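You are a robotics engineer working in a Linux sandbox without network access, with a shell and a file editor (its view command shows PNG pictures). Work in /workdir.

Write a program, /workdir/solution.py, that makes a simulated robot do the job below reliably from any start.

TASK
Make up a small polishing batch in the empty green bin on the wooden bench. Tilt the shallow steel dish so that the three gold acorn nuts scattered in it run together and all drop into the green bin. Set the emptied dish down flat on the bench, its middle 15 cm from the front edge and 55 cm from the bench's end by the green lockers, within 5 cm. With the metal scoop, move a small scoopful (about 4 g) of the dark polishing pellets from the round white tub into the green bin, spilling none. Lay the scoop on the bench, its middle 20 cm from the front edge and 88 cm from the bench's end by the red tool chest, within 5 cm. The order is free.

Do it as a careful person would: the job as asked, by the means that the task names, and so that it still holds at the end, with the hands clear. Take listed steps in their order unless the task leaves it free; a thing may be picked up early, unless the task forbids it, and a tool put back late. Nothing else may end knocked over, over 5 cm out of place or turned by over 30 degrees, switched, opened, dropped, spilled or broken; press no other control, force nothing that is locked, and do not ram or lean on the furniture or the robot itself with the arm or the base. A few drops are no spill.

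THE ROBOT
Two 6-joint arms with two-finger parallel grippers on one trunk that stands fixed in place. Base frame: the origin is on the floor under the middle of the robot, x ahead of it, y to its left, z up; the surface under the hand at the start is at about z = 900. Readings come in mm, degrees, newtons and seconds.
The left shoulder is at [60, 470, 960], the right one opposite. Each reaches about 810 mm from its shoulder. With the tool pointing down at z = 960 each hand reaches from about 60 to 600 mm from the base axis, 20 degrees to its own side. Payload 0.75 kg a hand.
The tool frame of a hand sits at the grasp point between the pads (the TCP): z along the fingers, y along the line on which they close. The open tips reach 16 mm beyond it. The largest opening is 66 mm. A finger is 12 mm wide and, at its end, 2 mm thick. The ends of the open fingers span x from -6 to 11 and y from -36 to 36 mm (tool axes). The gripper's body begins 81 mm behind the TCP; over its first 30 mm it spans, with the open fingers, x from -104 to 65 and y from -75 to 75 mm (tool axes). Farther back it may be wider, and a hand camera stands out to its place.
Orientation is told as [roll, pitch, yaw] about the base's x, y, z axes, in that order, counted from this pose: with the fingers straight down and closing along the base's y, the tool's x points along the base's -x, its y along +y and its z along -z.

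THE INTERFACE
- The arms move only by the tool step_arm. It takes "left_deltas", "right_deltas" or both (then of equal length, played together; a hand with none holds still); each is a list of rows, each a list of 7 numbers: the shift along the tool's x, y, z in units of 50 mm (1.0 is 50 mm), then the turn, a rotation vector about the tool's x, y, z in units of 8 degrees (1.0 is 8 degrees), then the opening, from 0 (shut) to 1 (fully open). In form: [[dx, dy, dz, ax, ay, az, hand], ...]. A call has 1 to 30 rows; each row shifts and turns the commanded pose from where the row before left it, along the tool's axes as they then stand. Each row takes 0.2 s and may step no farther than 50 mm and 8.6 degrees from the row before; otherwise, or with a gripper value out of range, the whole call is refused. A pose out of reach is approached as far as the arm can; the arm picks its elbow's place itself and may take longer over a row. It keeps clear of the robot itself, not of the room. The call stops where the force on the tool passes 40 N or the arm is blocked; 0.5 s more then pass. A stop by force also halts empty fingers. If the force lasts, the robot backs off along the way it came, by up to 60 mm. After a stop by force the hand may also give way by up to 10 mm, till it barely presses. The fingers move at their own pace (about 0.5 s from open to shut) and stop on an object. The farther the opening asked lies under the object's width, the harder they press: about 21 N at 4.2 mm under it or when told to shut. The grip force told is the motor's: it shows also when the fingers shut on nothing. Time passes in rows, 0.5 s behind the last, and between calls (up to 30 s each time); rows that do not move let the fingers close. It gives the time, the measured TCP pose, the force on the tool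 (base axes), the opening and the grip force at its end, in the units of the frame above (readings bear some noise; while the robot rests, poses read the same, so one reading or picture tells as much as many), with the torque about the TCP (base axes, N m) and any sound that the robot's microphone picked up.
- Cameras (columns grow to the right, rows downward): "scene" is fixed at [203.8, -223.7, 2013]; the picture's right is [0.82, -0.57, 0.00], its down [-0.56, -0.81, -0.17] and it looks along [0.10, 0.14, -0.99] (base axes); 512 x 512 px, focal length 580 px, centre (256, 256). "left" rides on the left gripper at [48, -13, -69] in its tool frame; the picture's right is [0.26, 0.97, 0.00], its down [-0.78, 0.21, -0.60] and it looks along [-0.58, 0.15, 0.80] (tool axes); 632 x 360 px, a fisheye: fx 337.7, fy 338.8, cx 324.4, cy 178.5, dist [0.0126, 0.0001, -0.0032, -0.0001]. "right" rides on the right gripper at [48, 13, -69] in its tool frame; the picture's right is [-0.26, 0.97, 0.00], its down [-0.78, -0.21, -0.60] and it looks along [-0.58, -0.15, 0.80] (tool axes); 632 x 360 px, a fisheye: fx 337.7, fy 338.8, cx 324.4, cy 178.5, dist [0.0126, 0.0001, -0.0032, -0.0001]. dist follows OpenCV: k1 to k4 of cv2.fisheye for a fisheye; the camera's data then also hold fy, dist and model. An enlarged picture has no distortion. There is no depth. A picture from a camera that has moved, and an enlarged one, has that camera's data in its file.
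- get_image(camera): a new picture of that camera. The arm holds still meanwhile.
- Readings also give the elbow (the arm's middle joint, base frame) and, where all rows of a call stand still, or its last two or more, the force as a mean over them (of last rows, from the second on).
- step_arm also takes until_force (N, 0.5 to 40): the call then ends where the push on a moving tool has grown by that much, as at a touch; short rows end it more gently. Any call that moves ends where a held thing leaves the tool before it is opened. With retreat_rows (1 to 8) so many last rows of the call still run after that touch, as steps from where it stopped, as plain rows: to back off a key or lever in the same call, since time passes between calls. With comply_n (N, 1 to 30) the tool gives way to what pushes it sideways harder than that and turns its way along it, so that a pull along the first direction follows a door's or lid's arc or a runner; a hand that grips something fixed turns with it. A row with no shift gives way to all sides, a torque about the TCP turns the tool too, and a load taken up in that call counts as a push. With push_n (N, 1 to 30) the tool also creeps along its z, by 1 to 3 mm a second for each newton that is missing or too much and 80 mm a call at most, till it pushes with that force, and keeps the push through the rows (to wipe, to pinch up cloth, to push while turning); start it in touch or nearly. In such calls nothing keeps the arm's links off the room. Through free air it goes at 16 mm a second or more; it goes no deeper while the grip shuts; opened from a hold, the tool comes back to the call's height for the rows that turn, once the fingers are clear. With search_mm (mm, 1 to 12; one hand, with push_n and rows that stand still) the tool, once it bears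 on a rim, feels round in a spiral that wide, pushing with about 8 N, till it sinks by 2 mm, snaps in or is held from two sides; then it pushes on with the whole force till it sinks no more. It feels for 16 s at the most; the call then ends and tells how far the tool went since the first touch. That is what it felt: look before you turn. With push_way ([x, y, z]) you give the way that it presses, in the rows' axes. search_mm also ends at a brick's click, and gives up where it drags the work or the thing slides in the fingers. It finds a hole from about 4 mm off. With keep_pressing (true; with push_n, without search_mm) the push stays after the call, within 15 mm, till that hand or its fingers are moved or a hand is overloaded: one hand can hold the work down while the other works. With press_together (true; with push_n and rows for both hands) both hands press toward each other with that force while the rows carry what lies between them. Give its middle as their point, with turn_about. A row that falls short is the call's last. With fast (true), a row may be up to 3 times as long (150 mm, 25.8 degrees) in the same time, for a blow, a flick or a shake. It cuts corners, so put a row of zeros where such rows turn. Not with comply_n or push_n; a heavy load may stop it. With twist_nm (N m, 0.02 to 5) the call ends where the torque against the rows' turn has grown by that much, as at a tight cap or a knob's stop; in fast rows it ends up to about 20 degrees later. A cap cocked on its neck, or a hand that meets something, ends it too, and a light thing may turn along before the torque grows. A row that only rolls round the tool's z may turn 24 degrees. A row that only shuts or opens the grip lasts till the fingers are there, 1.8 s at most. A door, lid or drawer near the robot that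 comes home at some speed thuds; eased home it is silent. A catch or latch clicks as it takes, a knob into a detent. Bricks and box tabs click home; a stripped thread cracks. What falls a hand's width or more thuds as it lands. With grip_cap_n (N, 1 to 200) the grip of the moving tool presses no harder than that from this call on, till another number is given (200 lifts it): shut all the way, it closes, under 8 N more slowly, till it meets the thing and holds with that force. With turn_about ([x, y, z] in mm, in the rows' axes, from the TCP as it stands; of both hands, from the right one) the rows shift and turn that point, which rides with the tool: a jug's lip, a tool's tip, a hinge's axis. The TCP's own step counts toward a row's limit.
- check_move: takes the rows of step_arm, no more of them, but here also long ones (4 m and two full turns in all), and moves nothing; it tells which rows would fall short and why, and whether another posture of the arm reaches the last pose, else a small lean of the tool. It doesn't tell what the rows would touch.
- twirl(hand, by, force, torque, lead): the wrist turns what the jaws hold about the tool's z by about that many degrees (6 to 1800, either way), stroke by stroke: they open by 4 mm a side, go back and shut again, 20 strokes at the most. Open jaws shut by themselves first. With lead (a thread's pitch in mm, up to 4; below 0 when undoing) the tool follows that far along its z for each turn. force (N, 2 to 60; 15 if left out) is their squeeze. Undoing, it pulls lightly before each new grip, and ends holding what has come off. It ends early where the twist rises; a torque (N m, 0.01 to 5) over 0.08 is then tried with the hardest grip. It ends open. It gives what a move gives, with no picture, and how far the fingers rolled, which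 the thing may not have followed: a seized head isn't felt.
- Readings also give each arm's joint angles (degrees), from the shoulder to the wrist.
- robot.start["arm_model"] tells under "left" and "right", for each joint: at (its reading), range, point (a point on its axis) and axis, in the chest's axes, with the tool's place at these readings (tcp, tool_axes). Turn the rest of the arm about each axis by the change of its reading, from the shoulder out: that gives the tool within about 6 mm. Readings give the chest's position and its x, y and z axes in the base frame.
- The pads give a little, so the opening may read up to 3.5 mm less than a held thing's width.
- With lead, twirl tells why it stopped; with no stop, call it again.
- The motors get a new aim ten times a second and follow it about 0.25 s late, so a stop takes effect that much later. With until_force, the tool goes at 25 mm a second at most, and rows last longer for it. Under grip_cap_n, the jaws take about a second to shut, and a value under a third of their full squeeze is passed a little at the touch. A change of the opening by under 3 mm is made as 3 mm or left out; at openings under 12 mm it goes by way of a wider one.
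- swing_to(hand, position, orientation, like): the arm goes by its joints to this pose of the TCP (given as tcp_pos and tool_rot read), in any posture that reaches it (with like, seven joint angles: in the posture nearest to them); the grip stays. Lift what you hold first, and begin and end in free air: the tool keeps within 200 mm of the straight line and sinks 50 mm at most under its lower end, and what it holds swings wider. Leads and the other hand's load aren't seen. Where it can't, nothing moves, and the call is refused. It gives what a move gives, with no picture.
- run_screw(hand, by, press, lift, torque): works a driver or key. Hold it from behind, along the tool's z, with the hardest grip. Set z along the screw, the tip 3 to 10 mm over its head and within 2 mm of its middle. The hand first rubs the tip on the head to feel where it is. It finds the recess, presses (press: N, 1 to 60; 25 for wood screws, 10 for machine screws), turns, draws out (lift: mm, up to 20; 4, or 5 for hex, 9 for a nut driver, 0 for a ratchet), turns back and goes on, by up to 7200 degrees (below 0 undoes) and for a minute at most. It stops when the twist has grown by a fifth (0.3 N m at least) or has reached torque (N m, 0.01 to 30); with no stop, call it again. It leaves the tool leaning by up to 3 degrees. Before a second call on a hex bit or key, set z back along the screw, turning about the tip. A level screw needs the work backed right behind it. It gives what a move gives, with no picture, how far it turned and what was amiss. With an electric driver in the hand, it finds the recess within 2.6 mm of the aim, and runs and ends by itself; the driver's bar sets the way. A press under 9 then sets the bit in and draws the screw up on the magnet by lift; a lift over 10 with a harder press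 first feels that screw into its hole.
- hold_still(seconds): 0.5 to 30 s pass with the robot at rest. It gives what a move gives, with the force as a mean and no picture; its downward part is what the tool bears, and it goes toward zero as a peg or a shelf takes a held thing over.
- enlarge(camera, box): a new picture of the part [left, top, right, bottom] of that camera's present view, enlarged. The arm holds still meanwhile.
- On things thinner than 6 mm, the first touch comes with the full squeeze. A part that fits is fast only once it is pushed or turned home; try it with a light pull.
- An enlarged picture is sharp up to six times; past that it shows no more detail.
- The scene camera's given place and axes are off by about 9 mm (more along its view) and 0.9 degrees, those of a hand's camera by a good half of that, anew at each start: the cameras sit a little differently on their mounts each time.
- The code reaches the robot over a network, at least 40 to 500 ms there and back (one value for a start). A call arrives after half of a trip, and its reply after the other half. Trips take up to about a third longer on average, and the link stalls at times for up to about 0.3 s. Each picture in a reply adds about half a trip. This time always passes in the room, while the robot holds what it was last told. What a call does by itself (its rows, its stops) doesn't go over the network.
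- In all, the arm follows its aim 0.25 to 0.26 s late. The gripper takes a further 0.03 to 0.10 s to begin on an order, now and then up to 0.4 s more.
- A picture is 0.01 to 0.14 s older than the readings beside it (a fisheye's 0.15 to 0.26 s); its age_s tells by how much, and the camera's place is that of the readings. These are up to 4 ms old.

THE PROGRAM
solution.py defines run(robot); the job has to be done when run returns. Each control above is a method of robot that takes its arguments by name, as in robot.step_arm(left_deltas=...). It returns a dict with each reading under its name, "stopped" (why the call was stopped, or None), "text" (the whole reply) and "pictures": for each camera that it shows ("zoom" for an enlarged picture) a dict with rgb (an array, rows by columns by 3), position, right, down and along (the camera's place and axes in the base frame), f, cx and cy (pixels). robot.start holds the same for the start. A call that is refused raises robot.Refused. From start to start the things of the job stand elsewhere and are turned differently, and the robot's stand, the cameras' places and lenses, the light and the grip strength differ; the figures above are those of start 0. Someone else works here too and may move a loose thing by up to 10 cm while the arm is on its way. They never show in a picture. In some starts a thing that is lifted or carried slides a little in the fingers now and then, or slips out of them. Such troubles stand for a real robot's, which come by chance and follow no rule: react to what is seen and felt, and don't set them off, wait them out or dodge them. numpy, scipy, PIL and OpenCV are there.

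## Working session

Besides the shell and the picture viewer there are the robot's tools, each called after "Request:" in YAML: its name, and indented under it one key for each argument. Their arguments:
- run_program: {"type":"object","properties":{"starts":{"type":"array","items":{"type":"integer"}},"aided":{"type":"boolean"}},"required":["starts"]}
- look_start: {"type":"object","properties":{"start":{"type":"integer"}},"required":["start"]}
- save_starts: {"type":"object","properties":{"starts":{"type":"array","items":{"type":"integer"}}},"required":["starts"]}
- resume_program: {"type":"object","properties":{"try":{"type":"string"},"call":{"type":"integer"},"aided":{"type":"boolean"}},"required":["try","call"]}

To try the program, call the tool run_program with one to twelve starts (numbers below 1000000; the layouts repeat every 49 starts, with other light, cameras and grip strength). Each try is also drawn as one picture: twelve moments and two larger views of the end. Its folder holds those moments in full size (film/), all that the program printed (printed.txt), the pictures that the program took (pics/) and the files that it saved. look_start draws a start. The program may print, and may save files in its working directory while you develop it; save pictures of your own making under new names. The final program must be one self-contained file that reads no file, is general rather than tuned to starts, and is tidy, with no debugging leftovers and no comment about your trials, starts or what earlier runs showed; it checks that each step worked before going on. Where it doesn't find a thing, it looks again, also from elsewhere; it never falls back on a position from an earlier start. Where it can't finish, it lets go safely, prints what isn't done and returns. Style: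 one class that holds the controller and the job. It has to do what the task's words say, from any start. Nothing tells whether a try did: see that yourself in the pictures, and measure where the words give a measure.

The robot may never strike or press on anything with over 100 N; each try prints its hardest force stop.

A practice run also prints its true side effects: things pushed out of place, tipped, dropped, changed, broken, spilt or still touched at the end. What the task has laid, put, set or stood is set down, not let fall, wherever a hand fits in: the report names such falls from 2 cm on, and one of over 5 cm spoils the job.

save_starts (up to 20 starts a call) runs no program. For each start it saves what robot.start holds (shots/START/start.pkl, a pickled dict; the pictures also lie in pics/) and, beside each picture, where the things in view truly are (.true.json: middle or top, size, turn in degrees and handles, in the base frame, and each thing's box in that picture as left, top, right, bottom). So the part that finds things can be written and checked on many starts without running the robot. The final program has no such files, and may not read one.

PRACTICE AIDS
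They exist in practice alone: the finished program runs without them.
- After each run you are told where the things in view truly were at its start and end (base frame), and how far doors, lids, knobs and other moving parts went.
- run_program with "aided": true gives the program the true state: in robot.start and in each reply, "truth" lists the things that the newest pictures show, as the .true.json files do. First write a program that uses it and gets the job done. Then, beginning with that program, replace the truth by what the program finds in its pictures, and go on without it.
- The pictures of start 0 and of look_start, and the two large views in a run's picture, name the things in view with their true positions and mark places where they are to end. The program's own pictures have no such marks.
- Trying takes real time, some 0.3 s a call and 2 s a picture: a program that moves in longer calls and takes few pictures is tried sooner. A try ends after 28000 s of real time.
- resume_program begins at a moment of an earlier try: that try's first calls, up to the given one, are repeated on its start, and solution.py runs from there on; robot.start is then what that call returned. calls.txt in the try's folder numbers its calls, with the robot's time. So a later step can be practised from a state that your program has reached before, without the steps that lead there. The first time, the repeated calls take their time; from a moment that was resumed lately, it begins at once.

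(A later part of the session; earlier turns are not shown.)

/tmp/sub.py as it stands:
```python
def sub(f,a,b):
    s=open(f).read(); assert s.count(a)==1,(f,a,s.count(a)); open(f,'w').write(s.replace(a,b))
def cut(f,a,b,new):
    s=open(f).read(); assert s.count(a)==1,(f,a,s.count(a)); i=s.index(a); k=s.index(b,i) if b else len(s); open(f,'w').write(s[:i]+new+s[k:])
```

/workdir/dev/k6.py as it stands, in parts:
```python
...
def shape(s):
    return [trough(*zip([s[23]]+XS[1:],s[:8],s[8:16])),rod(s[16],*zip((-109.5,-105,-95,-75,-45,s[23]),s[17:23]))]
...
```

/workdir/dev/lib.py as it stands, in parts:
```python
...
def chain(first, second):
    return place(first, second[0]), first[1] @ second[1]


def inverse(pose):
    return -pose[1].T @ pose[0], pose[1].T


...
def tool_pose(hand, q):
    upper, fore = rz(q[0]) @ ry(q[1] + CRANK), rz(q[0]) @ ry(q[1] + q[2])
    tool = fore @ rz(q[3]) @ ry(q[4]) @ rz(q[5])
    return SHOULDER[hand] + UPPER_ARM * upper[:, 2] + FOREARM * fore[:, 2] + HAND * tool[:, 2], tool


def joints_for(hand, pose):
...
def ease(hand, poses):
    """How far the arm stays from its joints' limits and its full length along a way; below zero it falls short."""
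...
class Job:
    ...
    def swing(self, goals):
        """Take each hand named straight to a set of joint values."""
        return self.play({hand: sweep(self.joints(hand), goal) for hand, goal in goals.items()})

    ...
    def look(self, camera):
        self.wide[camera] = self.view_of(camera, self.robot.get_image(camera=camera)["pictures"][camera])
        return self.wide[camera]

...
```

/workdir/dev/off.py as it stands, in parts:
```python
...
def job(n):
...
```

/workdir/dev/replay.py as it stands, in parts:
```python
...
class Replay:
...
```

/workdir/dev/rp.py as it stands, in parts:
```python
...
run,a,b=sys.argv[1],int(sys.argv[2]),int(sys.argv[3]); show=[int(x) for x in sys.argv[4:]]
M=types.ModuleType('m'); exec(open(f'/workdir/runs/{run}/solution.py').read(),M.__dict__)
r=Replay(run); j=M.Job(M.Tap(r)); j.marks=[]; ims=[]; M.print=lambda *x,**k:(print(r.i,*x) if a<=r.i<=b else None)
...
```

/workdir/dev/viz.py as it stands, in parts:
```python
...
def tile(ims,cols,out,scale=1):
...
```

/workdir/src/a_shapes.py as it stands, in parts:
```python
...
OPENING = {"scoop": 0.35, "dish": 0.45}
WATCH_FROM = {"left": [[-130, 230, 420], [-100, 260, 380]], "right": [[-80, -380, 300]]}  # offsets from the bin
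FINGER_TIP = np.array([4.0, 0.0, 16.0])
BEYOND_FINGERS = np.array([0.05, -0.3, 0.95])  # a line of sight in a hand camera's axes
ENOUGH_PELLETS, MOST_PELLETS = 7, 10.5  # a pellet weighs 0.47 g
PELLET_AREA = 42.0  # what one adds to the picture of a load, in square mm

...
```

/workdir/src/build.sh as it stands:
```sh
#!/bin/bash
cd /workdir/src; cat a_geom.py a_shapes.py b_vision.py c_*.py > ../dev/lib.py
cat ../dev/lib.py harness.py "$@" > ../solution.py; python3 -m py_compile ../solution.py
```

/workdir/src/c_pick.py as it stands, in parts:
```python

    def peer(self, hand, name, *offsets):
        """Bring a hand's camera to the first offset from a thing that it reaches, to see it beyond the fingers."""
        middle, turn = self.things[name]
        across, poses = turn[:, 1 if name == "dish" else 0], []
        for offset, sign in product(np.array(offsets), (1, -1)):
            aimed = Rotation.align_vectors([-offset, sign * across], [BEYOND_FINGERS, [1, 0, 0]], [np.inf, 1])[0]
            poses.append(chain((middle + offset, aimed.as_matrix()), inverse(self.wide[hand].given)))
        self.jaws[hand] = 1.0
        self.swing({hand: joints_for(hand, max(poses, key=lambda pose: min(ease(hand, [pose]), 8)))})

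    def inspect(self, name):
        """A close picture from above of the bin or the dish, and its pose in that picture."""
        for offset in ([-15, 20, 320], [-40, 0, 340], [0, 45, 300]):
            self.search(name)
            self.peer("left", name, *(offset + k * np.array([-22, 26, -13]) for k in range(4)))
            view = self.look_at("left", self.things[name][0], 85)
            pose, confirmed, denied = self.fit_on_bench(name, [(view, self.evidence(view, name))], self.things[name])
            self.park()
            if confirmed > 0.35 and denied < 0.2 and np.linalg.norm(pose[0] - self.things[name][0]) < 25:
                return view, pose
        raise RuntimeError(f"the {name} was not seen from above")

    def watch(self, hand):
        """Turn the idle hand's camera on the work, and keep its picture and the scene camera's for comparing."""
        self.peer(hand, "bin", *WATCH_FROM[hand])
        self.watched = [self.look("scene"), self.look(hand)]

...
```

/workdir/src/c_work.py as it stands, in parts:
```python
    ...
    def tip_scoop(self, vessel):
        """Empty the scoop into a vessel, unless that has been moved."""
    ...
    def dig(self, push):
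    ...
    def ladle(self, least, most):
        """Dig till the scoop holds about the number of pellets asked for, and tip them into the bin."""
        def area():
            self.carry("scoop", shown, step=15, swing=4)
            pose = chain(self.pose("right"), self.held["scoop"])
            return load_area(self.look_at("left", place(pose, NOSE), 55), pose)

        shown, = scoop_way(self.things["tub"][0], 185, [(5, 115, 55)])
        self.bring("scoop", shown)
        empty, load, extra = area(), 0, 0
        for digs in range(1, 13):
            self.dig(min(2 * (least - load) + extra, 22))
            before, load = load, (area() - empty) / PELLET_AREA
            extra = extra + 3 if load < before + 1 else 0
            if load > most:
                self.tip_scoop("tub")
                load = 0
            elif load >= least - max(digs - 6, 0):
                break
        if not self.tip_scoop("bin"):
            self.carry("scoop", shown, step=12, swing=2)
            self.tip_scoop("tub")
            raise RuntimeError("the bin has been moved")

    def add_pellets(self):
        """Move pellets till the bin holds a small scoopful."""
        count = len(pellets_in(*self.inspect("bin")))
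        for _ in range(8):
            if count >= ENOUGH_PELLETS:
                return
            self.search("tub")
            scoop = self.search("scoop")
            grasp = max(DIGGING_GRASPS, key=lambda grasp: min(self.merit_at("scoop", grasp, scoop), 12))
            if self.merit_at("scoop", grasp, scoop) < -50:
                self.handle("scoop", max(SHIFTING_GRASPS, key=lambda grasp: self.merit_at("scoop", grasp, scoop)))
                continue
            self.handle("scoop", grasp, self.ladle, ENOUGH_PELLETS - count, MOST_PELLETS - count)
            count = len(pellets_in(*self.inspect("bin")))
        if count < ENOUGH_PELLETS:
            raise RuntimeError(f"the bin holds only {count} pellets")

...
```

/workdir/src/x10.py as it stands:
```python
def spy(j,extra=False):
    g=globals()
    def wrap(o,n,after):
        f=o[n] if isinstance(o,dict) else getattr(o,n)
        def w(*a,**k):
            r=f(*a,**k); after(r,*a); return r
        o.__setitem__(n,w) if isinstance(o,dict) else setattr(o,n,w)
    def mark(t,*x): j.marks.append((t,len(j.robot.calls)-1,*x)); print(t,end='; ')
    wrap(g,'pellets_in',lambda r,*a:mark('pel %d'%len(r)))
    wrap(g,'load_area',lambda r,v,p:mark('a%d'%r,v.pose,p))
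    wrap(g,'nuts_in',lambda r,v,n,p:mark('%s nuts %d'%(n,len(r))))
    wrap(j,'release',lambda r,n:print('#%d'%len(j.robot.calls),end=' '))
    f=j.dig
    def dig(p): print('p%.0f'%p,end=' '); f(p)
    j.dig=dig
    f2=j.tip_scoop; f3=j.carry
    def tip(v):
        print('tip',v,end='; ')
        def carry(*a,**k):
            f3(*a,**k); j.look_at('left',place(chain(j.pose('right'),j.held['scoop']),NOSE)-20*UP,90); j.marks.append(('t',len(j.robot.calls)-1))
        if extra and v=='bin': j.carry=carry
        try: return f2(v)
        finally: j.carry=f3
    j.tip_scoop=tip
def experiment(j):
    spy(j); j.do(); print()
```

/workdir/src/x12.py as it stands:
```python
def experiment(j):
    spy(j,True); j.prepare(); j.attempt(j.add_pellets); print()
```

View /workdir/dev/m.png

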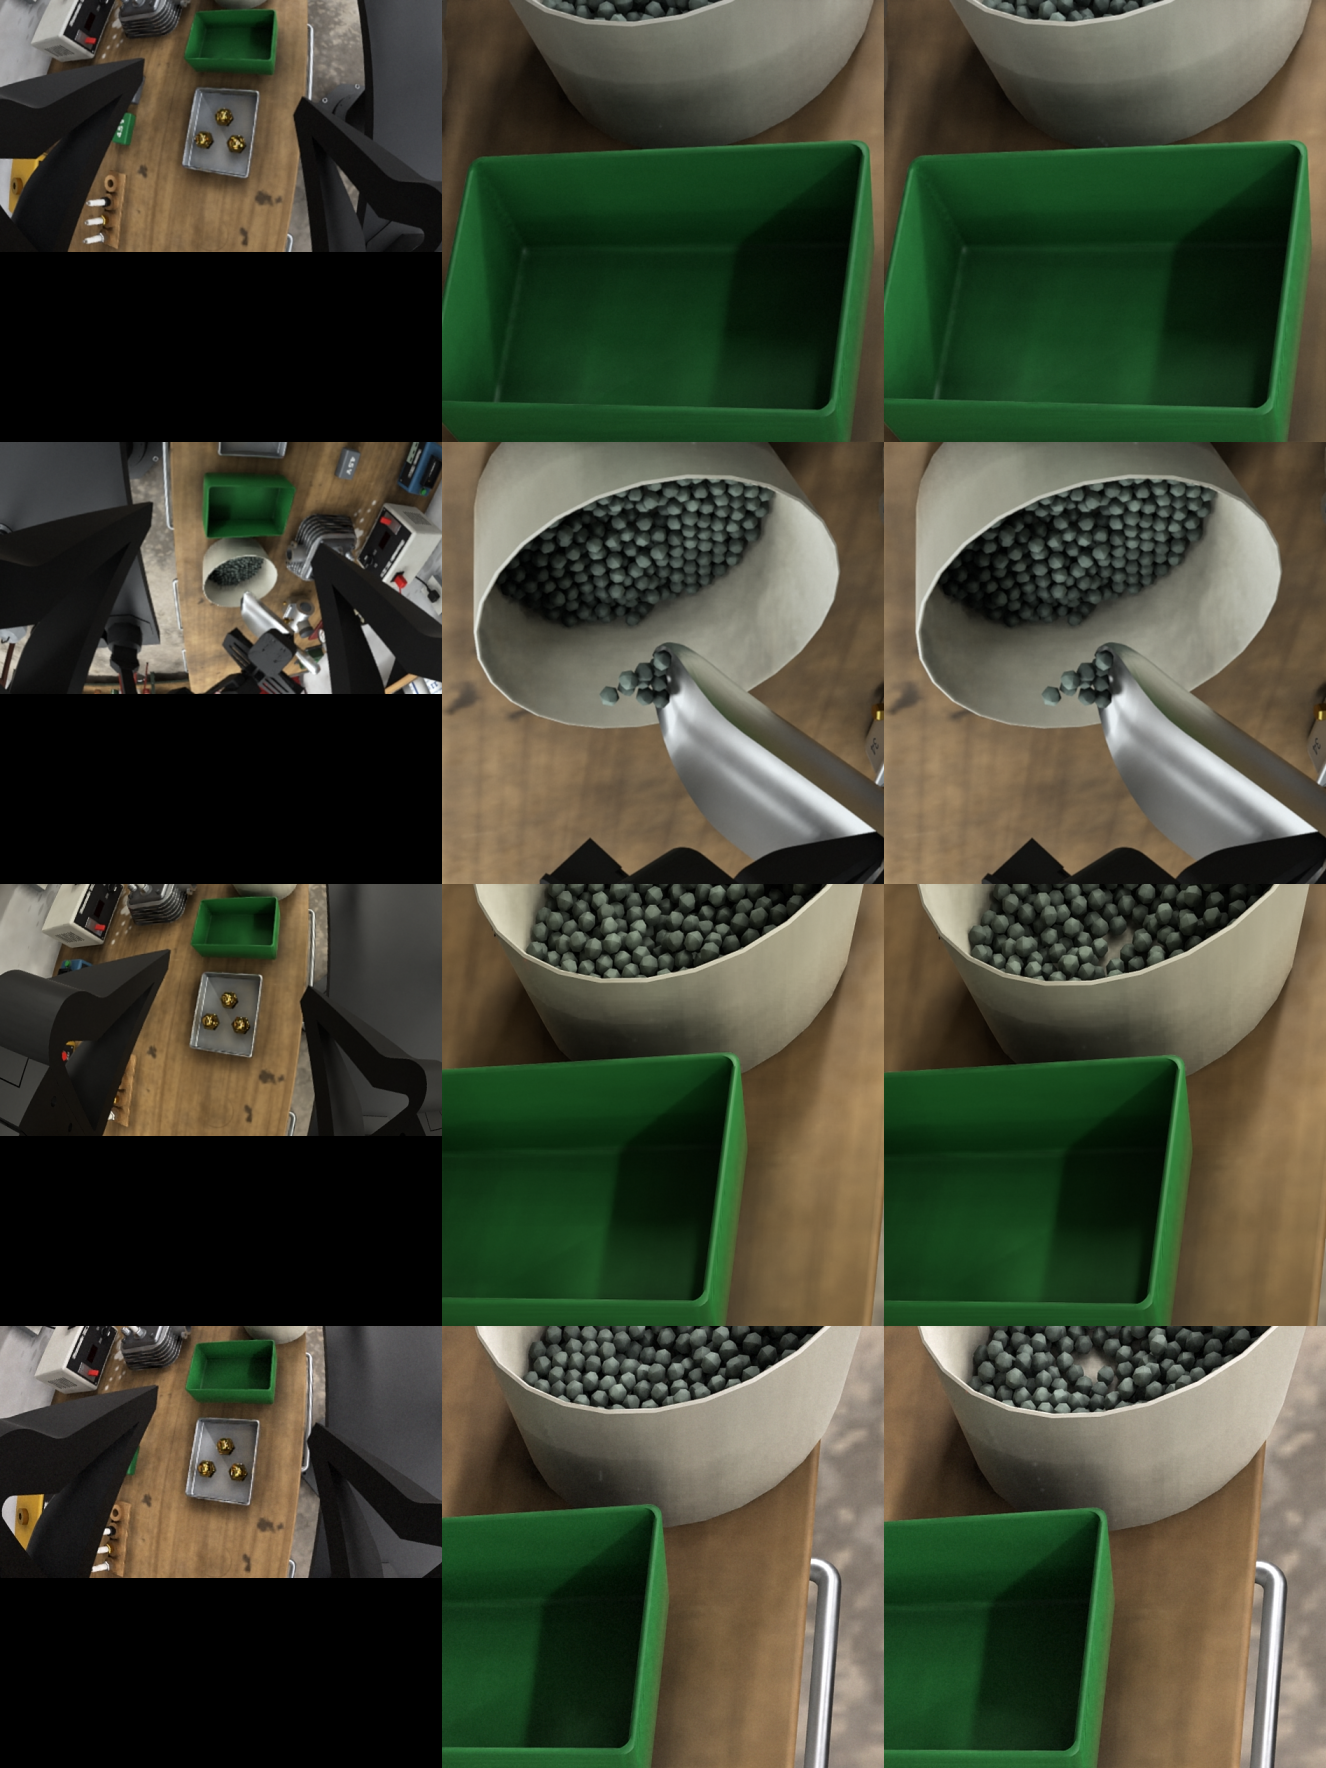

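```bash
cd /workdir/dev; cat > q11.py <<'E'
from replay import *
import sys
ims=[]
for run in sys.argv[1:]:
    D=Replay(run).D; pic=lambda i:list(D['calls'][i][2]['pictures'].values())[0]['rgb']
    T=[m[1] for m in D['marks'] if m[0]=='t'][-3:]; p=[m[1] for m in D['marks'] if m[0][:3]=='pel'][-1]
    k=[i for i in range(p+1) if D['calls'][i][0]=='enlarge'][-1]
    ims+=[np.uint8(255*(pic(i)/255.)**.75) for i in (T[0],T[1],k)]
ims=[cv2.resize(i,(400,int(400*i.shape[0]/i.shape[1]))) for i in ims]
tile(ims,6,'m.png',.8)
E
rm -f m.png; python3 q11.py 031_start{6,18,39,34,0,21}
```

```text
(no output)
```

View /workdir/dev/m.png

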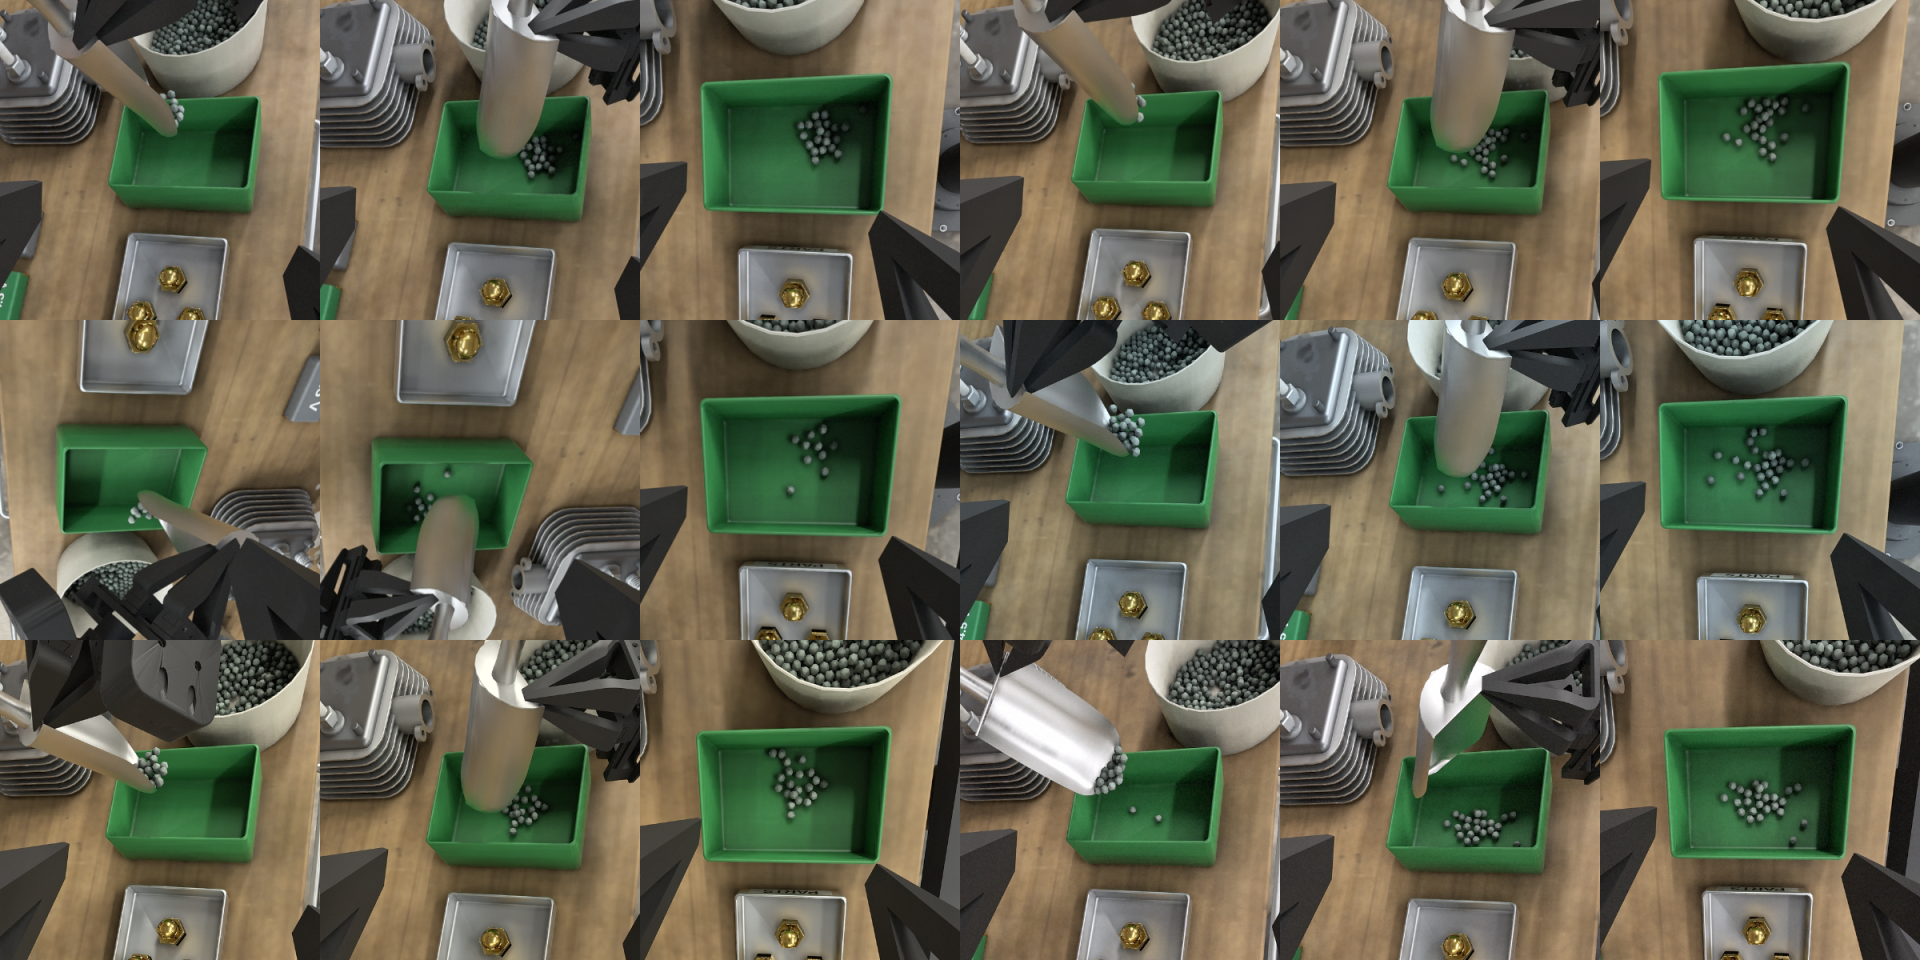

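```bash
cd /workdir/src; python3 - <<'E'
import sys; sys.path.insert(0,'/tmp')
from sub import *
cut('c_pick.py','    def peer(','    def inspect(','''    def peer(self, hand, name, offsets, sight):
        """Bring a hand's camera to the first offset from a thing that it reaches, with the thing on a line of sight."""
        middle, turn = self.things[name]
        across, poses = turn[:, 1 if name == "dish" else 0], []
        for offset, sign in product(np.array(offsets), (1, -1)):
            aimed = Rotation.align_vectors([-offset, sign * across], [sight, [1, 0, 0]], [np.inf, 1])[0]
            poses.append(chain((middle + offset, aimed.as_matrix()), inverse(self.wide[hand].given)))
        self.jaws[hand] = 1.0
        self.swing({hand: joints_for(hand, max(poses, key=lambda pose: min(ease(hand, [pose]), 8)))})

''')
sub('c_pick.py','''self.peer("left", name, *(offset + k * np.array([-22, 26, -13]) for k in range(4)))''','''self.peer("left", name, [offset + k * np.array([-22, 26, -13]) for k in range(4)], BEYOND_FINGERS)''')
sub('c_pick.py','''        self.peer(hand, "bin", *WATCH_FROM[hand])''','''        self.peer(hand, *WATCH_POSTS[hand], BETWEEN_FINGERS)''')
cut('a_shapes.py','WATCH_FROM','ENOUGH_PELLETS','''FINGER_TIP = np.array([4.0, 0.0, 16.0])
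BEYOND_FINGERS, BETWEEN_FINGERS = [0.05, -0.3, 0.95], [0.0, 0.0, 1.0]  # lines of sight in a hand camera's axes
WATCH_POSTS = {"left": ("tub", [[-150, 390, 440], [-120, 430, 400]]), "right": ("bin", [[-80, -380, 300]])}
''')
sub('c_work.py','''                break
        if not self.tip_scoop("bin"):''','''                break
        else:
            self.tip_scoop("tub")
            self.dig(2 * least)
        if not self.tip_scoop("bin"):''')
E
./build.sh x10.py x12.py; cd ../dev;  cat > q9.py <<'E'
from off import *
for n in range(49):
    j=job(n); j.look('left'); j.look('right'); o=[]
    j.swing=lambda g:o.append(list(g.values())[0])
    for h in ('left','right'): j.peer(h,*WATCH_POSTS[h],BETWEEN_FINGERS)
    print(n,[round(ease(h,[tool_pose(h,q)])) for h,q in zip(('left','right'),o)],end=' ')
E
python3 q9.py; python3 r22.py 031_start39 50 64 | cut -c1-200
```

```text
0 [10, 34] 1 [41, 35] 2 [27, 43] 3 [25, 35] 4 [30, 34] 5 [43, 35] 6 [44, 32] 7 [53, 33] 8 [41, 38] 9 [43, 37] 10 [46, 42] 11 [22, 19] 12 [41, 31] 13 [48, 32] 14 [35, 29] 15 [35, 34] 16 [41, 34] 17 [35, 31] 18 [38, 32] 19 [40, 32] 20 [36, 42] 21 [30, 34] 22 [45, 33] 23 [50, 33] 24 [36, 35] 25 [37, 33] 26 [45, 38] 27 [49, 36] 28 [52, 21] 29 [55, 35] 30 [35, 31] 31 [55, 33] 32 [49, 34] 33 [54, 32] 34 [50, 31] 35 [12, 31] 36 [54, 31] 37 [39, 32] 38 [30, 31] 39 [52, 34] 40 [28, 36] 41 [52, 39] 42 [51, 34] 43 [34, 34] 44 [47, 37] 45 [23, 29] 46 [46, 41] 47 [35, 32] 48 [39, 32] 50 get_im None [437.0, -280.0, 921.0] -154.0 0  
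51 step_a 70.1 [176.2, -627.7, 1230.8] 23.4 0.1 [4.5, -4.6, 12.2] [437.0, -280.0, 921.0] -154.0 0  
52 step_a 74.3 [428.2, -289.0, 1104.5] 23.4 0.1 [-15.4, -8.0, -8.8] [437.0, -280.0, 921.0] -154.0 0  
53 step_a 75.8 [420.3, -282.5, 1012.7] 23.4 0.0 [17.5, 7.2, 4.0] [443.0, -305.0, 921.0] -151.0 11  
54 get_im None [449.0, -327.0, 921.0] -150.0 1  
55 step_a 77.7 [421.5, -299.7, 978.6] 23.4 0.0 [15.1, 7.1, 2.1] [461.0, -364.0, 921.0] -137.0 21  
56 get_im None [461.0, -364.0, 921.0] -137.0 21  
57 get_im None [461.0, -364.0, 921.0] -137.0 21  
58 enlarg None [461.0, -364.0, 921.0] -137.0 21  
59 get_im None [461.0, -364.0, 921.0] -137.0 21  
60 step_a 80.0 [421.2, -299.7, 978.6] 23.4 0.0 [12.7, 6.6, 1.7] [461.0, -364.0, 921.0] -137.0 21  
61 step_a 82.2 [419.9, -297.2, 1049.0] 23.4 0.1 [1.4, 0.6, -8.7] [461.0, -364.0, 921.0] -137.0 21  
62 step_a 83.5 [419.0, -298.8, 1112.3] 23.4 0.2 [-14.3, -8.4, -11.4] [461.0, -364.0, 921.0] -137.0 21  
63 step_a 90.1 [180.2, -632.6, 1225.8] 23.4 0.0 [5.3, -5.7, 9.4] [461.0, -364.0, 921.0] -137.0 21  
64 step_a 91.7 [180.1, -632.4, 1225.6] 23.4 0.2 [5.3, -5.1, 7.9] [461.0, -364.0, 921.0] -137.0 21  
```

Request:
run_program:
  starts: [6,18,2,34,0,21,11,28]
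  aided: true

```text
start 6: the program ran to its end; ended at 236 s after 142 calls; force stops 0; side effects: none; picture: runs/032_start6/film.png
truly, at the start (base frame, mm): parts dish middle [470.0, 250.0, 912.0], turned 0.0 degrees; finished bin middle [470.0, 80.0, 930.0], turned 90.0 degrees; tarnished acorn nut middle [440.0, 270.0, 919.0], turned 0.0 degrees; tarnished acorn nut middle [470.0, 225.0, 919.0], turned 0.0 degrees; tarnished acorn nut middle [500.0, 270.0, 919.0], turned 0.0 degrees; main bench top top [730.0, -150.0, 900.0], turned -90.0 degrees; flour scoop middle [532.0, -316.0, 921.0], turned 179.0 degrees; tub of tumbling media middle [479.0, -96.0, 940.0], turned -79.0 degrees; idle screw middle [649.0, -300.0, 970.0], turned to 0.0 degrees (shut 0.0, open 180.0); bearing drawer middle [490.0, -394.0, 767.0], slid to 0.0 (shut 0.0, open 304.0); used spark plug middle [690.0, 470.0, 944.0], turned 0.0 degrees; sooty spark plug middle [690.0, 430.0, 944.0], turned 0.0 degrees; new spark plug middle [690.0, 510.0, 944.0], turned 0.0 degrees; relay drawer middle [490.0, 583.0, 767.0], slid to 0.0 (shut 0.0, open 304.0)
truly, at the end (base frame, mm): parts dish middle [470.0, 250.0, 912.0], turned 0.0 degrees; finished bin middle [470.0, 80.0, 930.0], turned 90.0 degrees; tarnished acorn nut middle [440.0, 270.0, 919.0], turned 0.0 degrees; tarnished acorn nut middle [470.0, 225.0, 919.0], turned 0.0 degrees; tarnished acorn nut middle [500.0, 270.0, 919.0], turned 0.0 degrees; main bench top top [730.0, -150.0, 900.0], turned -90.0 degrees; flour scoop middle [526.0, -316.0, 921.0], turned 180.0 degrees; tub of tumbling media middle [479.0, -96.0, 940.0], turned -79.0 degrees
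truly, parts that move: idle screw turns from 0 (shut) to 180 (open) degrees: 0 at the start, 0 to 0 on the way, 0 at the end; bearing drawer slides from 0 (shut) to 304 (open) mm: 0 at the start, 0 to 0 on the way, 0 at the end; relay drawer slides from 0 (shut) to 304 (open) mm: 0 at the start, 0 to 0 on the way, 0 at the end; choke knob slides from 0 (shut) to 15 (open) mm: -0 at the start, -0 to -0 on the way, -0 at the end; fuse drawer slides from 0 (shut) to 304 (open) mm: 0 at the start, 0 to 0 on the way, 0 at the end; supply switch turns from 0 (shut) to 50 (open) degrees: -0 at the start, -0 to -0 on the way, -0 at the end; voltage dial turns from 0 (shut) to 180 (open) degrees: 0 at the start, 0 to 0 on the way, 0 at the end
pel 0; a36; p14 a202; p6 a234; p8 a231; p11 a229; p14 a255; p16 a346; tip bin; #138 pel 8;

start 18: the program ran to its end; ended at 248 s after 144 calls; force stops 0; side effects: none; picture: runs/032_start18/film.png
truly, at the start (base frame, mm): parts dish middle [470.0, 250.0, 912.0], turned 0.0 degrees; finished bin middle [470.0, 80.0, 930.0], turned 90.0 degrees; tarnished acorn nut middle [440.0, 270.0, 919.0], turned 0.0 degrees; tarnished acorn nut middle [470.0, 225.0, 919.0], turned 0.0 degrees; tarnished acorn nut middle [500.0, 270.0, 919.0], turned 0.0 degrees; main bench top top [730.0, -150.0, 900.0], turned -90.0 degrees; flour scoop middle [434.0, -311.0, 921.0], turned 23.0 degrees; tub of tumbling media middle [417.0, -77.0, 940.0], turned 89.0 degrees; idle screw middle [649.0, -300.0, 970.0], turned to 0.0 degrees (shut 0.0, open 180.0); bearing drawer middle [490.0, -394.0, 767.0], slid to 0.0 (shut 0.0, open 304.0); used spark plug middle [690.0, 470.0, 944.0], turned 0.0 degrees; sooty spark plug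 middle [690.0, 430.0, 944.0], turned 0.0 degrees; new spark plug middle [690.0, 510.0, 944.0], turned 0.0 degrees
truly, at the end (base frame, mm): parts dish middle [470.0, 250.0, 912.0], turned 0.0 degrees; finished bin middle [470.0, 80.0, 930.0], turned 90.0 degrees; tarnished acorn nut middle [440.0, 270.0, 919.0], turned 0.0 degrees; tarnished acorn nut middle [470.0, 225.0, 919.0], turned 0.0 degrees; tarnished acorn nut middle [500.0, 270.0, 919.0], turned 0.0 degrees; main bench top top [730.0, -150.0, 900.0], turned -90.0 degrees; flour scoop middle [525.0, -317.0, 921.0], turned -150.0 degrees; tub of tumbling media middle [417.0, -77.0, 940.0], turned 89.0 degrees
truly, parts that move: idle screw turns from 0 (shut) to 180 (open) degrees: 0 at the start, 0 to 0 on the way, 0 at the end; bearing drawer slides from 0 (shut) to 304 (open) mm: 0 at the start, 0 to 0 on the way, 0 at the end; choke knob slides from 0 (shut) to 15 (open) mm: -0 at the start, -0 to -0 on the way, -0 at the end; fuse drawer slides from 0 (shut) to 304 (open) mm: 0 at the start, 0 to 0 on the way, 0 at the end; relay drawer slides from 0 (shut) to 304 (open) mm: 0 at the start, 0 to 0 on the way, 0 at the end; voltage dial turns from 0 (shut) to 180 (open) degrees: 0 at the start, 0 to 0 on the way, 0 at the end
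pel 0; a0; p14 a148; p7 a224; p3 a268; p1 a261; p5 a251; p8 a306; tip bin; #140 pel 7;

start 2: the program ran to its end; ended at 261 s after 125 calls; force stops 0; side effects: none; picture: runs/032_start2/film.png
truly, at the start (base frame, mm): parts dish middle [470.0, 250.0, 912.0], turned 0.0 degrees; finished bin middle [418.0, 83.0, 930.0], turned -77.0 degrees; tarnished acorn nut middle [440.0, 270.0, 919.0], turned 0.0 degrees; tarnished acorn nut middle [470.0, 225.0, 919.0], turned 0.0 degrees; tarnished acorn nut middle [500.0, 270.0, 919.0], turned 0.0 degrees; main bench top top [730.0, -150.0, 900.0], turned -90.0 degrees; flour scoop middle [511.0, -379.0, 921.0], turned -41.0 degrees; tub of tumbling media middle [456.0, -106.0, 940.0], turned 85.0 degrees; idle screw middle [649.0, -300.0, 970.0], turned to 0.0 degrees (shut 0.0, open 180.0); bearing drawer middle [490.0, -394.0, 767.0], slid to 0.0 (shut 0.0, open 304.0); used spark plug middle [690.0, 470.0, 944.0], turned 0.0 degrees; new spark plug middle [690.0, 510.0, 944.0], turned 0.0 degrees; relay drawer middle [490.0, 583.0, 767.0], slid to 0.0 (shut 0.0, open 304.0); sooty spark plug middle [690.0, 430.0, 944.0], turned 0.0 degrees
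truly, at the end (base frame, mm): parts dish middle [470.0, 250.0, 912.0], turned 0.0 degrees; finished bin middle [418.0, 83.0, 930.0], turned -77.0 degrees; tarnished acorn nut middle [440.0, 270.0, 919.0], turned 0.0 degrees; tarnished acorn nut middle [470.0, 225.0, 919.0], turned 0.0 degrees; tarnished acorn nut middle [500.0, 270.0, 919.0], turned 0.0 degrees; main bench top top [730.0, -150.0, 900.0], turned -90.0 degrees; flour scoop middle [524.0, -309.0, 921.0], turned -151.0 degrees; tub of tumbling media middle [456.0, -106.0, 940.0], turned 85.0 degrees
truly, parts that move: idle screw turns from 0 (shut) to 180 (open) degrees: 0 at the start, 0 to 0 on the way, 0 at the end; bearing drawer slides from 0 (shut) to 304 (open) mm: 0 at the start, 0 to 0 on the way, 0 at the end; relay drawer slides from 0 (shut) to 304 (open) mm: 0 at the start, 0 to 0 on the way, 0 at the end; choke knob slides from 0 (shut) to 15 (open) mm: -0 at the start, -0 to -0 on the way, -0 at the end; fuse drawer slides from 0 (shut) to 304 (open) mm: 0 at the start, 0 to 0 on the way, 0 at the end; voltage dial turns from 0 (shut) to 180 (open) degrees: 0 at the start, 0 to 0 on the way, 0 at the end
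pel 1; a0; p12 a250; p0 a243; p3 a245; p6 a282; tip bin; #121 pel 9;

start 34: the program ran to its end; ended at 309 s after 161 calls; force stops 0; side effects: none; picture: runs/032_start34/film.png
truly, at the start (base frame, mm): parts dish middle [470.0, 200.0, 912.0], turned 0.0 degrees; finished bin middle [471.0, 19.0, 930.0], turned 88.0 degrees; tarnished acorn nut middle [440.0, 220.0, 919.0], turned 0.0 degrees; tarnished acorn nut middle [470.0, 175.0, 919.0], turned 0.0 degrees; tarnished acorn nut middle [500.0, 220.0, 919.0], turned 0.0 degrees; main bench top top [730.0, -200.0, 900.0], turned -90.0 degrees; flour scoop middle [442.0, -418.0, 921.0], turned -99.0 degrees; tub of tumbling media middle [470.0, -140.0, 940.0], turned 0.0 degrees; idle screw middle [649.0, -350.0, 970.0], turned to 0.0 degrees (shut 0.0, open 180.0); bearing drawer middle [490.0, -444.0, 767.0], slid to 0.0 (shut 0.0, open 304.0); carburettor top middle [700.0, -350.0, 1025.0], turned -90.0 degrees; relay drawer middle [490.0, 533.0, 767.0], slid to 0.0 (shut 0.0, open 304.0); new spark plug middle [690.0, 460.0, 944.0], turned 0.0 degrees; used spark plug middle [690.0, 420.0, 944.0], turned 0.0 degrees
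truly, at the end (base frame, mm): parts dish middle [470.0, 200.0, 912.0], turned 0.0 degrees; finished bin middle [471.0, 19.0, 930.0], turned 88.0 degrees; tarnished acorn nut middle [440.0, 220.0, 919.0], turned 0.0 degrees; tarnished acorn nut middle [470.0, 175.0, 919.0], turned 0.0 degrees; tarnished acorn nut middle [500.0, 220.0, 919.0], turned 0.0 degrees; main bench top top [730.0, -200.0, 900.0], turned -90.0 degrees; flour scoop middle [527.0, -370.0, 921.0], turned 135.0 degrees; tub of tumbling media middle [470.0, -140.0, 940.0], turned 0.0 degrees
truly, parts that move: idle screw turns from 0 (shut) to 180 (open) degrees: 0 at the start, 0 to 0 on the way, 0 at the end; bearing drawer slides from 0 (shut) to 304 (open) mm: 0 at the start, 0 to 0 on the way, 0 at the end; relay drawer slides from 0 (shut) to 304 (open) mm: 0 at the start, 0 to 0 on the way, 0 at the end; choke knob slides from 0 (shut) to 15 (open) mm: -0 at the start, -0 to -0 on the way, -0 at the end; fuse drawer slides from 0 (shut) to 304 (open) mm: 0 at the start, 0 to 0 on the way, 0 at the end; supply switch turns from 0 (shut) to 50 (open) degrees: -0 at the start, -0 to -0 on the way, -0 at the end; voltage dial turns from 0 (shut) to 180 (open) degrees: 0 at the start, 0 to 0 on the way, 0 at the end
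pel 0; a0; p14 a211; p4 a197; p8 a260; p2 a205; p7 a267; p1 a272; p4 a243; p8 a335; tip bin; #157 pel 11;

start 0: the program ran to its end; ended at 333 s after 171 calls; force stops 0; side effects: none; picture: runs/032_start0/film.png
truly, at the start (base frame, mm): parts dish middle [370.0, 200.0, 912.0], turned 0.0 degrees; finished bin middle [370.0, 30.0, 930.0], turned 90.0 degrees; tarnished acorn nut middle [340.0, 220.0, 919.0], turned 0.0 degrees; tarnished acorn nut middle [370.0, 175.0, 919.0], turned 0.0 degrees; tarnished acorn nut middle [400.0, 220.0, 919.0], turned 0.0 degrees; main bench top top [630.0, -200.0, 900.0], turned -90.0 degrees; flour scoop middle [361.0, -332.0, 921.0], turned 177.0 degrees; tub of tumbling media middle [330.0, -127.0, 940.0], turned 92.0 degrees; idle screw middle [549.0, -350.0, 970.0], turned to 0.0 degrees (shut 0.0, open 180.0); carburettor top middle [600.0, -350.0, 1025.0], turned -90.0 degrees; new spark plug middle [590.0, 460.0, 944.0], turned 0.0 degrees; used spark plug middle [590.0, 420.0, 944.0], turned 0.0 degrees; horn fuse middle [600.0, -514.0, 937.0], turned -90.0 degrees; choke knob middle [628.0, -388.0, 998.0], slid to -0.0 (shut 0.0, open 15.0); sooty spark plug middle [590.0, 380.0, 944.0], turned 0.0 degrees; lamp fuse middle [600.0, -560.0, 937.0], turned -90.0 degrees
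truly, at the end (base frame, mm): parts dish middle [370.0, 200.0, 912.0], turned 0.0 degrees; finished bin middle [370.0, 30.0, 930.0], turned 90.0 degrees; tarnished acorn nut middle [340.0, 220.0, 919.0], turned 0.0 degrees; tarnished acorn nut middle [370.0, 175.0, 919.0], turned 0.0 degrees; tarnished acorn nut middle [400.0, 220.0, 919.0], turned 0.0 degrees; main bench top top [630.0, -200.0, 900.0], turned -90.0 degrees; flour scoop middle [440.0, -363.0, 921.0], turned 75.0 degrees; tub of tumbling media middle [330.0, -127.0, 940.0], turned 92.0 degrees
truly, parts that move: idle screw turns from 0 (shut) to 180 (open) degrees: 0 at the start, 0 to 0 on the way, 0 at the end; choke knob slides from 0 (shut) to 15 (open) mm: -0 at the start, -0 to -0 on the way, -0 at the end; remote button slides from 0 (shut) to 5 (open) mm: -0 at the start, -0 to -0 on the way, -0 at the end; relay drawer slides from 0 (shut) to 304 (open) mm: 0 at the start, 0 to 0 on the way, 0 at the end; fuse drawer slides from 0 (shut) to 304 (open) mm: 0 at the start, 0 to 0 on the way, 0 at the end; supply switch turns from 0 (shut) to 50 (open) degrees: -0 at the start, -0 to -0 on the way, -0 at the end; bearing drawer slides from 0 (shut) to 304 (open) mm: 0 at the start, 0 to 0 on the way, 0 at the end; voltage dial turns from 0 (shut) to 180 (open) degrees: 0 at the start, 0 to 0 on the way, 0 at the end
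pel 0; a0; p14 a192; p5 a282; p1 a300; tip bin; #112 pel 6; a0; p2 a140; tip bin; #167 pel 9;

start 21: the program ran to its end; ended at 195 s after 115 calls; force stops 0; side effects: none; picture: runs/032_start21/film.png
truly, at the start (base frame, mm): parts dish middle [370.0, 200.0, 912.0], turned 0.0 degrees; finished bin middle [370.0, 30.0, 930.0], turned 90.0 degrees; tarnished acorn nut middle [340.0, 220.0, 919.0], turned 0.0 degrees; tarnished acorn nut middle [370.0, 175.0, 919.0], turned 0.0 degrees; tarnished acorn nut middle [400.0, 220.0, 919.0], turned 0.0 degrees; main bench top top [630.0, -200.0, 900.0], turned -90.0 degrees; flour scoop middle [410.0, -384.0, 921.0], turned -27.0 degrees; tub of tumbling media middle [297.0, -134.0, 940.0], turned 2.0 degrees; idle screw middle [549.0, -350.0, 970.0], turned to 0.0 degrees (shut 0.0, open 180.0); carburettor top middle [600.0, -350.0, 1025.0], turned -90.0 degrees; new spark plug middle [590.0, 460.0, 944.0], turned 0.0 degrees; used spark plug middle [590.0, 420.0, 944.0], turned 0.0 degrees; horn fuse middle [600.0, -514.0, 937.0], turned -90.0 degrees; choke knob middle [628.0, -388.0, 998.0], slid to -0.0 (shut 0.0, open 15.0); sooty spark plug middle [590.0, 380.0, 944.0], turned 0.0 degrees; lamp fuse middle [600.0, -560.0, 937.0], turned -90.0 degrees
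truly, at the end (base frame, mm): parts dish middle [370.0, 200.0, 912.0], turned 0.0 degrees; finished bin middle [370.0, 30.0, 930.0], turned 90.0 degrees; tarnished acorn nut middle [340.0, 220.0, 919.0], turned 0.0 degrees; tarnished acorn nut middle [370.0, 175.0, 919.0], turned 0.0 degrees; tarnished acorn nut middle [400.0, 220.0, 919.0], turned 0.0 degrees; main bench top top [630.0, -200.0, 900.0], turned -90.0 degrees; flour scoop middle [409.0, -364.0, 921.0], turned -180.0 degrees; tub of tumbling media middle [297.0, -134.0, 940.0], turned 2.0 degrees
truly, parts that move: idle screw turns from 0 (shut) to 180 (open) degrees: 0 at the start, 0 to 0 on the way, 0 at the end; choke knob slides from 0 (shut) to 15 (open) mm: -0 at the start, -0 to -0 on the way, -0 at the end; remote button slides from 0 (shut) to 5 (open) mm: -0 at the start, -0 to -0 on the way, -0 at the end; fuse drawer slides from 0 (shut) to 304 (open) mm: 0 at the start, 0 to 0 on the way, 0 at the end; supply switch turns from 0 (shut) to 50 (open) degrees: -0 at the start, -0 to -0 on the way, -0 at the end; bearing drawer slides from 0 (shut) to 304 (open) mm: 0 at the start, 0 to 0 on the way, 0 at the end; voltage dial turns from 0 (shut) to 180 (open) degrees: 0 at the start, 0 to 0 on the way, 0 at the end
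pel 0; a0; p14 a142; p7 a210; p4 a385; tip bin; #111 pel 10;

start 11: the program ran to its end; ended at 267 s after 129 calls; force stops 0; side effects: none; picture: runs/032_start11/film.png
truly, at the start (base frame, mm): parts dish middle [370.0, 150.0, 912.0], turned 0.0 degrees; finished bin middle [320.0, -28.0, 930.0], turned -85.0 degrees; tarnished acorn nut middle [340.0, 170.0, 919.0], turned 0.0 degrees; tarnished acorn nut middle [370.0, 125.0, 919.0], turned 0.0 degrees; tarnished acorn nut middle [400.0, 170.0, 919.0], turned 0.0 degrees; main bench top top [630.0, -250.0, 900.0], turned -90.0 degrees; flour scoop middle [361.0, -457.0, 921.0], turned 138.0 degrees; tub of tumbling media middle [325.0, -194.0, 940.0], turned -179.0 degrees; new spark plug middle [590.0, 410.0, 944.0], turned 0.0 degrees; used spark plug middle [590.0, 370.0, 944.0], turned 0.0 degrees; hex bolt middle [530.0, 650.0, 924.0], turned 17.0 degrees; sooty spark plug middle [590.0, 330.0, 944.0], turned 0.0 degrees; fitted spark plug middle [600.0, -115.0, 1001.0], turned -90.0 degrees; relay drawer middle [390.0, 483.0, 767.0], slid to 0.0 (shut 0.0, open 304.0); spark plug rack middle [590.0, 350.0, 912.0], turned -90.0 degrees; idle screw middle [549.0, -400.0, 970.0], turned to 0.0 degrees (shut 0.0, open 180.0)
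truly, at the end (base frame, mm): parts dish middle [370.0, 150.0, 912.0], turned 0.0 degrees; finished bin middle [320.0, -28.0, 930.0], turned -85.0 degrees; tarnished acorn nut middle [340.0, 170.0, 919.0], turned 0.0 degrees; tarnished acorn nut middle [370.0, 125.0, 919.0], turned 0.0 degrees; tarnished acorn nut middle [400.0, 170.0, 919.0], turned 0.0 degrees; main bench top top [630.0, -250.0, 900.0], turned -90.0 degrees; flour scoop middle [433.0, -420.0, 921.0], turned -150.0 degrees; tub of tumbling media middle [331.0, -191.0, 940.0], turned 177.0 degrees
truly, parts that move: relay drawer slides from 0 (shut) to 304 (open) mm: 0 at the start, 0 to 0 on the way, 0 at the end; idle screw turns from 0 (shut) to 180 (open) degrees: 0 at the start, 0 to 0 on the way, 0 at the end; choke knob slides from 0 (shut) to 15 (open) mm: -0 at the start, -0 to -0 on the way, -0 at the end; remote button slides from 0 (shut) to 5 (open) mm: -0 at the start, -0 to -0 on the way, -0 at the end; fuse drawer slides from 0 (shut) to 304 (open) mm: 0 at the start, 0 to 0 on the way, 0 at the end; bearing drawer slides from 0 (shut) to 304 (open) mm: 0 at the start, 0 to 0 on the way, 0 at the end; supply switch turns from 0 (shut) to 50 (open) degrees: -0 at the start, -0 to -0 on the way, -0 at the end; voltage dial turns from 0 (shut) to 180 (open) degrees: 0 at the start, 0 to 0 on the way, 0 at the end
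pel 1; Interrupted: the scoop has been moved
#61 pel 1; a0; p12 a229; p1 a374; tip bin; #125 pel 11;

start 28: the program ran to its end; ended at 101 s after 68 calls; force stops 0; side effects: none; picture: runs/032_start28/film.png
truly, at the start (base frame, mm): parts dish middle [370.0, 250.0, 912.0], turned 0.0 degrees; finished bin middle [299.0, 91.0, 930.0], turned -96.0 degrees; tarnished acorn nut middle [340.0, 270.0, 919.0], turned 0.0 degrees; tarnished acorn nut middle [370.0, 225.0, 919.0], turned 0.0 degrees; tarnished acorn nut middle [400.0, 270.0, 919.0], turned 0.0 degrees; main bench top top [630.0, -150.0, 900.0], turned -90.0 degrees; flour scoop middle [318.0, -357.0, 921.0], turned 54.0 degrees; tub of tumbling media middle [376.0, -79.0, 940.0], turned -177.0 degrees; idle screw middle [549.0, -300.0, 970.0], turned to 0.0 degrees (shut 0.0, open 180.0); used spark plug middle [590.0, 470.0, 944.0], turned 0.0 degrees; sooty spark plug middle [590.0, 430.0, 944.0], turned 0.0 degrees; new spark plug middle [590.0, 510.0, 944.0], turned 0.0 degrees; horn fuse middle [600.0, -464.0, 937.0], turned -90.0 degrees; carburettor top middle [600.0, -300.0, 1025.0], turned -90.0 degrees; lamp fuse middle [600.0, -510.0, 937.0], turned -90.0 degrees; fan fuse middle [600.0, -556.0, 937.0], turned -90.0 degrees
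truly, at the end (base frame, mm): parts dish middle [370.0, 250.0, 912.0], turned 0.0 degrees; finished bin middle [299.0, 91.0, 930.0], turned -96.0 degrees; tarnished acorn nut middle [340.0, 270.0, 919.0], turned 0.0 degrees; tarnished acorn nut middle [370.0, 225.0, 919.0], turned 0.0 degrees; tarnished acorn nut middle [400.0, 270.0, 919.0], turned 0.0 degrees; main bench top top [630.0, -150.0, 900.0], turned -90.0 degrees; flour scoop middle [318.0, -357.0, 921.0], turned 54.0 degrees; tub of tumbling media middle [376.0, -79.0, 940.0], turned -177.0 degrees
truly, parts that move: idle screw turns from 0 (shut) to 180 (open) degrees: 0 at the start, 0 to 0 on the way, 0 at the end; choke knob slides from 0 (shut) to 15 (open) mm: -0 at the start, -0 to -0 on the way, -0 at the end; bearing drawer slides from 0 (shut) to 304 (open) mm: 0 at the start, 0 to 0 on the way, 0 at the end; remote button slides from 0 (shut) to 5 (open) mm: -0 at the start, -0 to -0 on the way, -0 at the end; relay drawer slides from 0 (shut) to 304 (open) mm: 0 at the start, 0 to 0 on the way, 0 at the end; fuse drawer slides from 0 (shut) to 304 (open) mm: 0 at the start, 0 to 0 on the way, 0 at the end; spark test button slides from 0 (shut) to 5 (open) mm: -0 at the start, -0 to -0 on the way, -0 at the end
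Traceback (most recent call last):
  File "solution.py", line 1152, in experiment
    spy(j,True); j.prepare(); j.attempt(j.add_pellets); print()
                 ~~~~~~~~~^^
  File "solution.py", line 1088, in prepare
    self.search(name)
    ~~~~~~~~~~~^^^^^^
  File "solution.py", line 740, in search
    raise RuntimeError(f"the {name} was not found")
RuntimeError: the bin was not found
```

```bash
cd /workdir/dev; cat > q12.py <<'E'
from replay import *
import sys,glob,os
ims=[]
for pat in sys.argv[1:]:
  for run in sorted(os.path.basename(p) for p in glob.glob('/workdir/runs/'+pat)):
    D=Replay(run).D; pic=lambda i:list(D['calls'][i][2]['pictures'].values())[0]['rgb']
    M=[m for m in D['marks'] if m[0][0] in 'ap']
    for a,b in zip(M,M[1:]):
        if a[0][0]=='a' and b[0][:3]=='pel':
            k=[i for i in range(b[1]+1) if D['calls'][i][0]=='enlarge'][-1]
            A=pic(a[1]); h,w=A.shape[:2]; A=A[h//2-130:h//2+130,w//2-130:w//2+130].copy(); cv2.putText(A,run[9:]+' '+a[0],(5,20),0,.7,(255,255,0),2)
            B=np.uint8(255*(pic(k)/255.)**.7); h,w=B.shape[:2]; B=cv2.resize(B[h//2-170:h//2+150,w//2-210:w//2+210],(341,260)); cv2.putText(B,b[0],(5,20),0,.7,(255,255,0),2)
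            ims.append(np.hstack([A,B]))
tile(ims,3,'m.png',1)
E
rm -f m.png; python3 q12.py '032*'; cp m.png m2.png; python3 rp.py 032_start28 30 45 $(seq 30 40)
```

```text
32 tub ['scene'] [374. -83.] 0 true [376.0, -79.0] -177.0 0.61 0.0
32 tub ['scene'] [378. 243.] 0 true [376.0, -79.0] -177.0 0.46 0.54
32 tub ['scene'] [374. -83.] 0 true [376.0, -79.0] -177.0 0.61 0.0
33 tub ['scene'] [372. -84.] 0 true [376.0, -79.0] -177.0 0.92 0.0
34 bin ['scene'] [295.  89.] -3 true [299.0, 91.0] -96.0 0.51 0.0
34 bin ['scene'] [322. 112.] 86 true [299.0, 91.0] -96.0 0.5 0.17
34 bin ['scene'] [295.  89.] -3 true [299.0, 91.0] -96.0 0.52 0.0
35 bin ['scene'] [295.  86.] -5 true [299.0, 91.0] -96.0 0.48 0.0
36 bin ['scene'] [294.  86.] -5 true [299.0, 91.0] -96.0 0.48 0.0
39 bin ['scene', 'left'] [321. 113.] 86 true [299.0, 91.0] -96.0 0.51 0.17
39 bin ['scene', 'left'] [318.  63.] 87 true [299.0, 91.0] -96.0 0.4 0.17
39 bin ['scene', 'left'] [294.  89.] 177 true [299.0, 91.0] -96.0 0.5 0.0
40 bin ['scene', 'left'] [295.  86.] 175 true [299.0, 91.0] -96.0 0.48 0.0
41 bin ['scene', 'left'] [322. 111.] 85 true [299.0, 91.0] -96.0 0.45 0.15
45 bin ['scene', 'left'] [295.  89.] 177 true [299.0, 91.0] -96.0 0.5 0.02
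45 bin ['scene', 'left'] [338. 111.] 69 true [299.0, 91.0] -96.0 0.37 0.19
45 bin ['scene', 'left'] [346. 153.] 70 true [299.0, 91.0] -96.0 0.41 0.24
```

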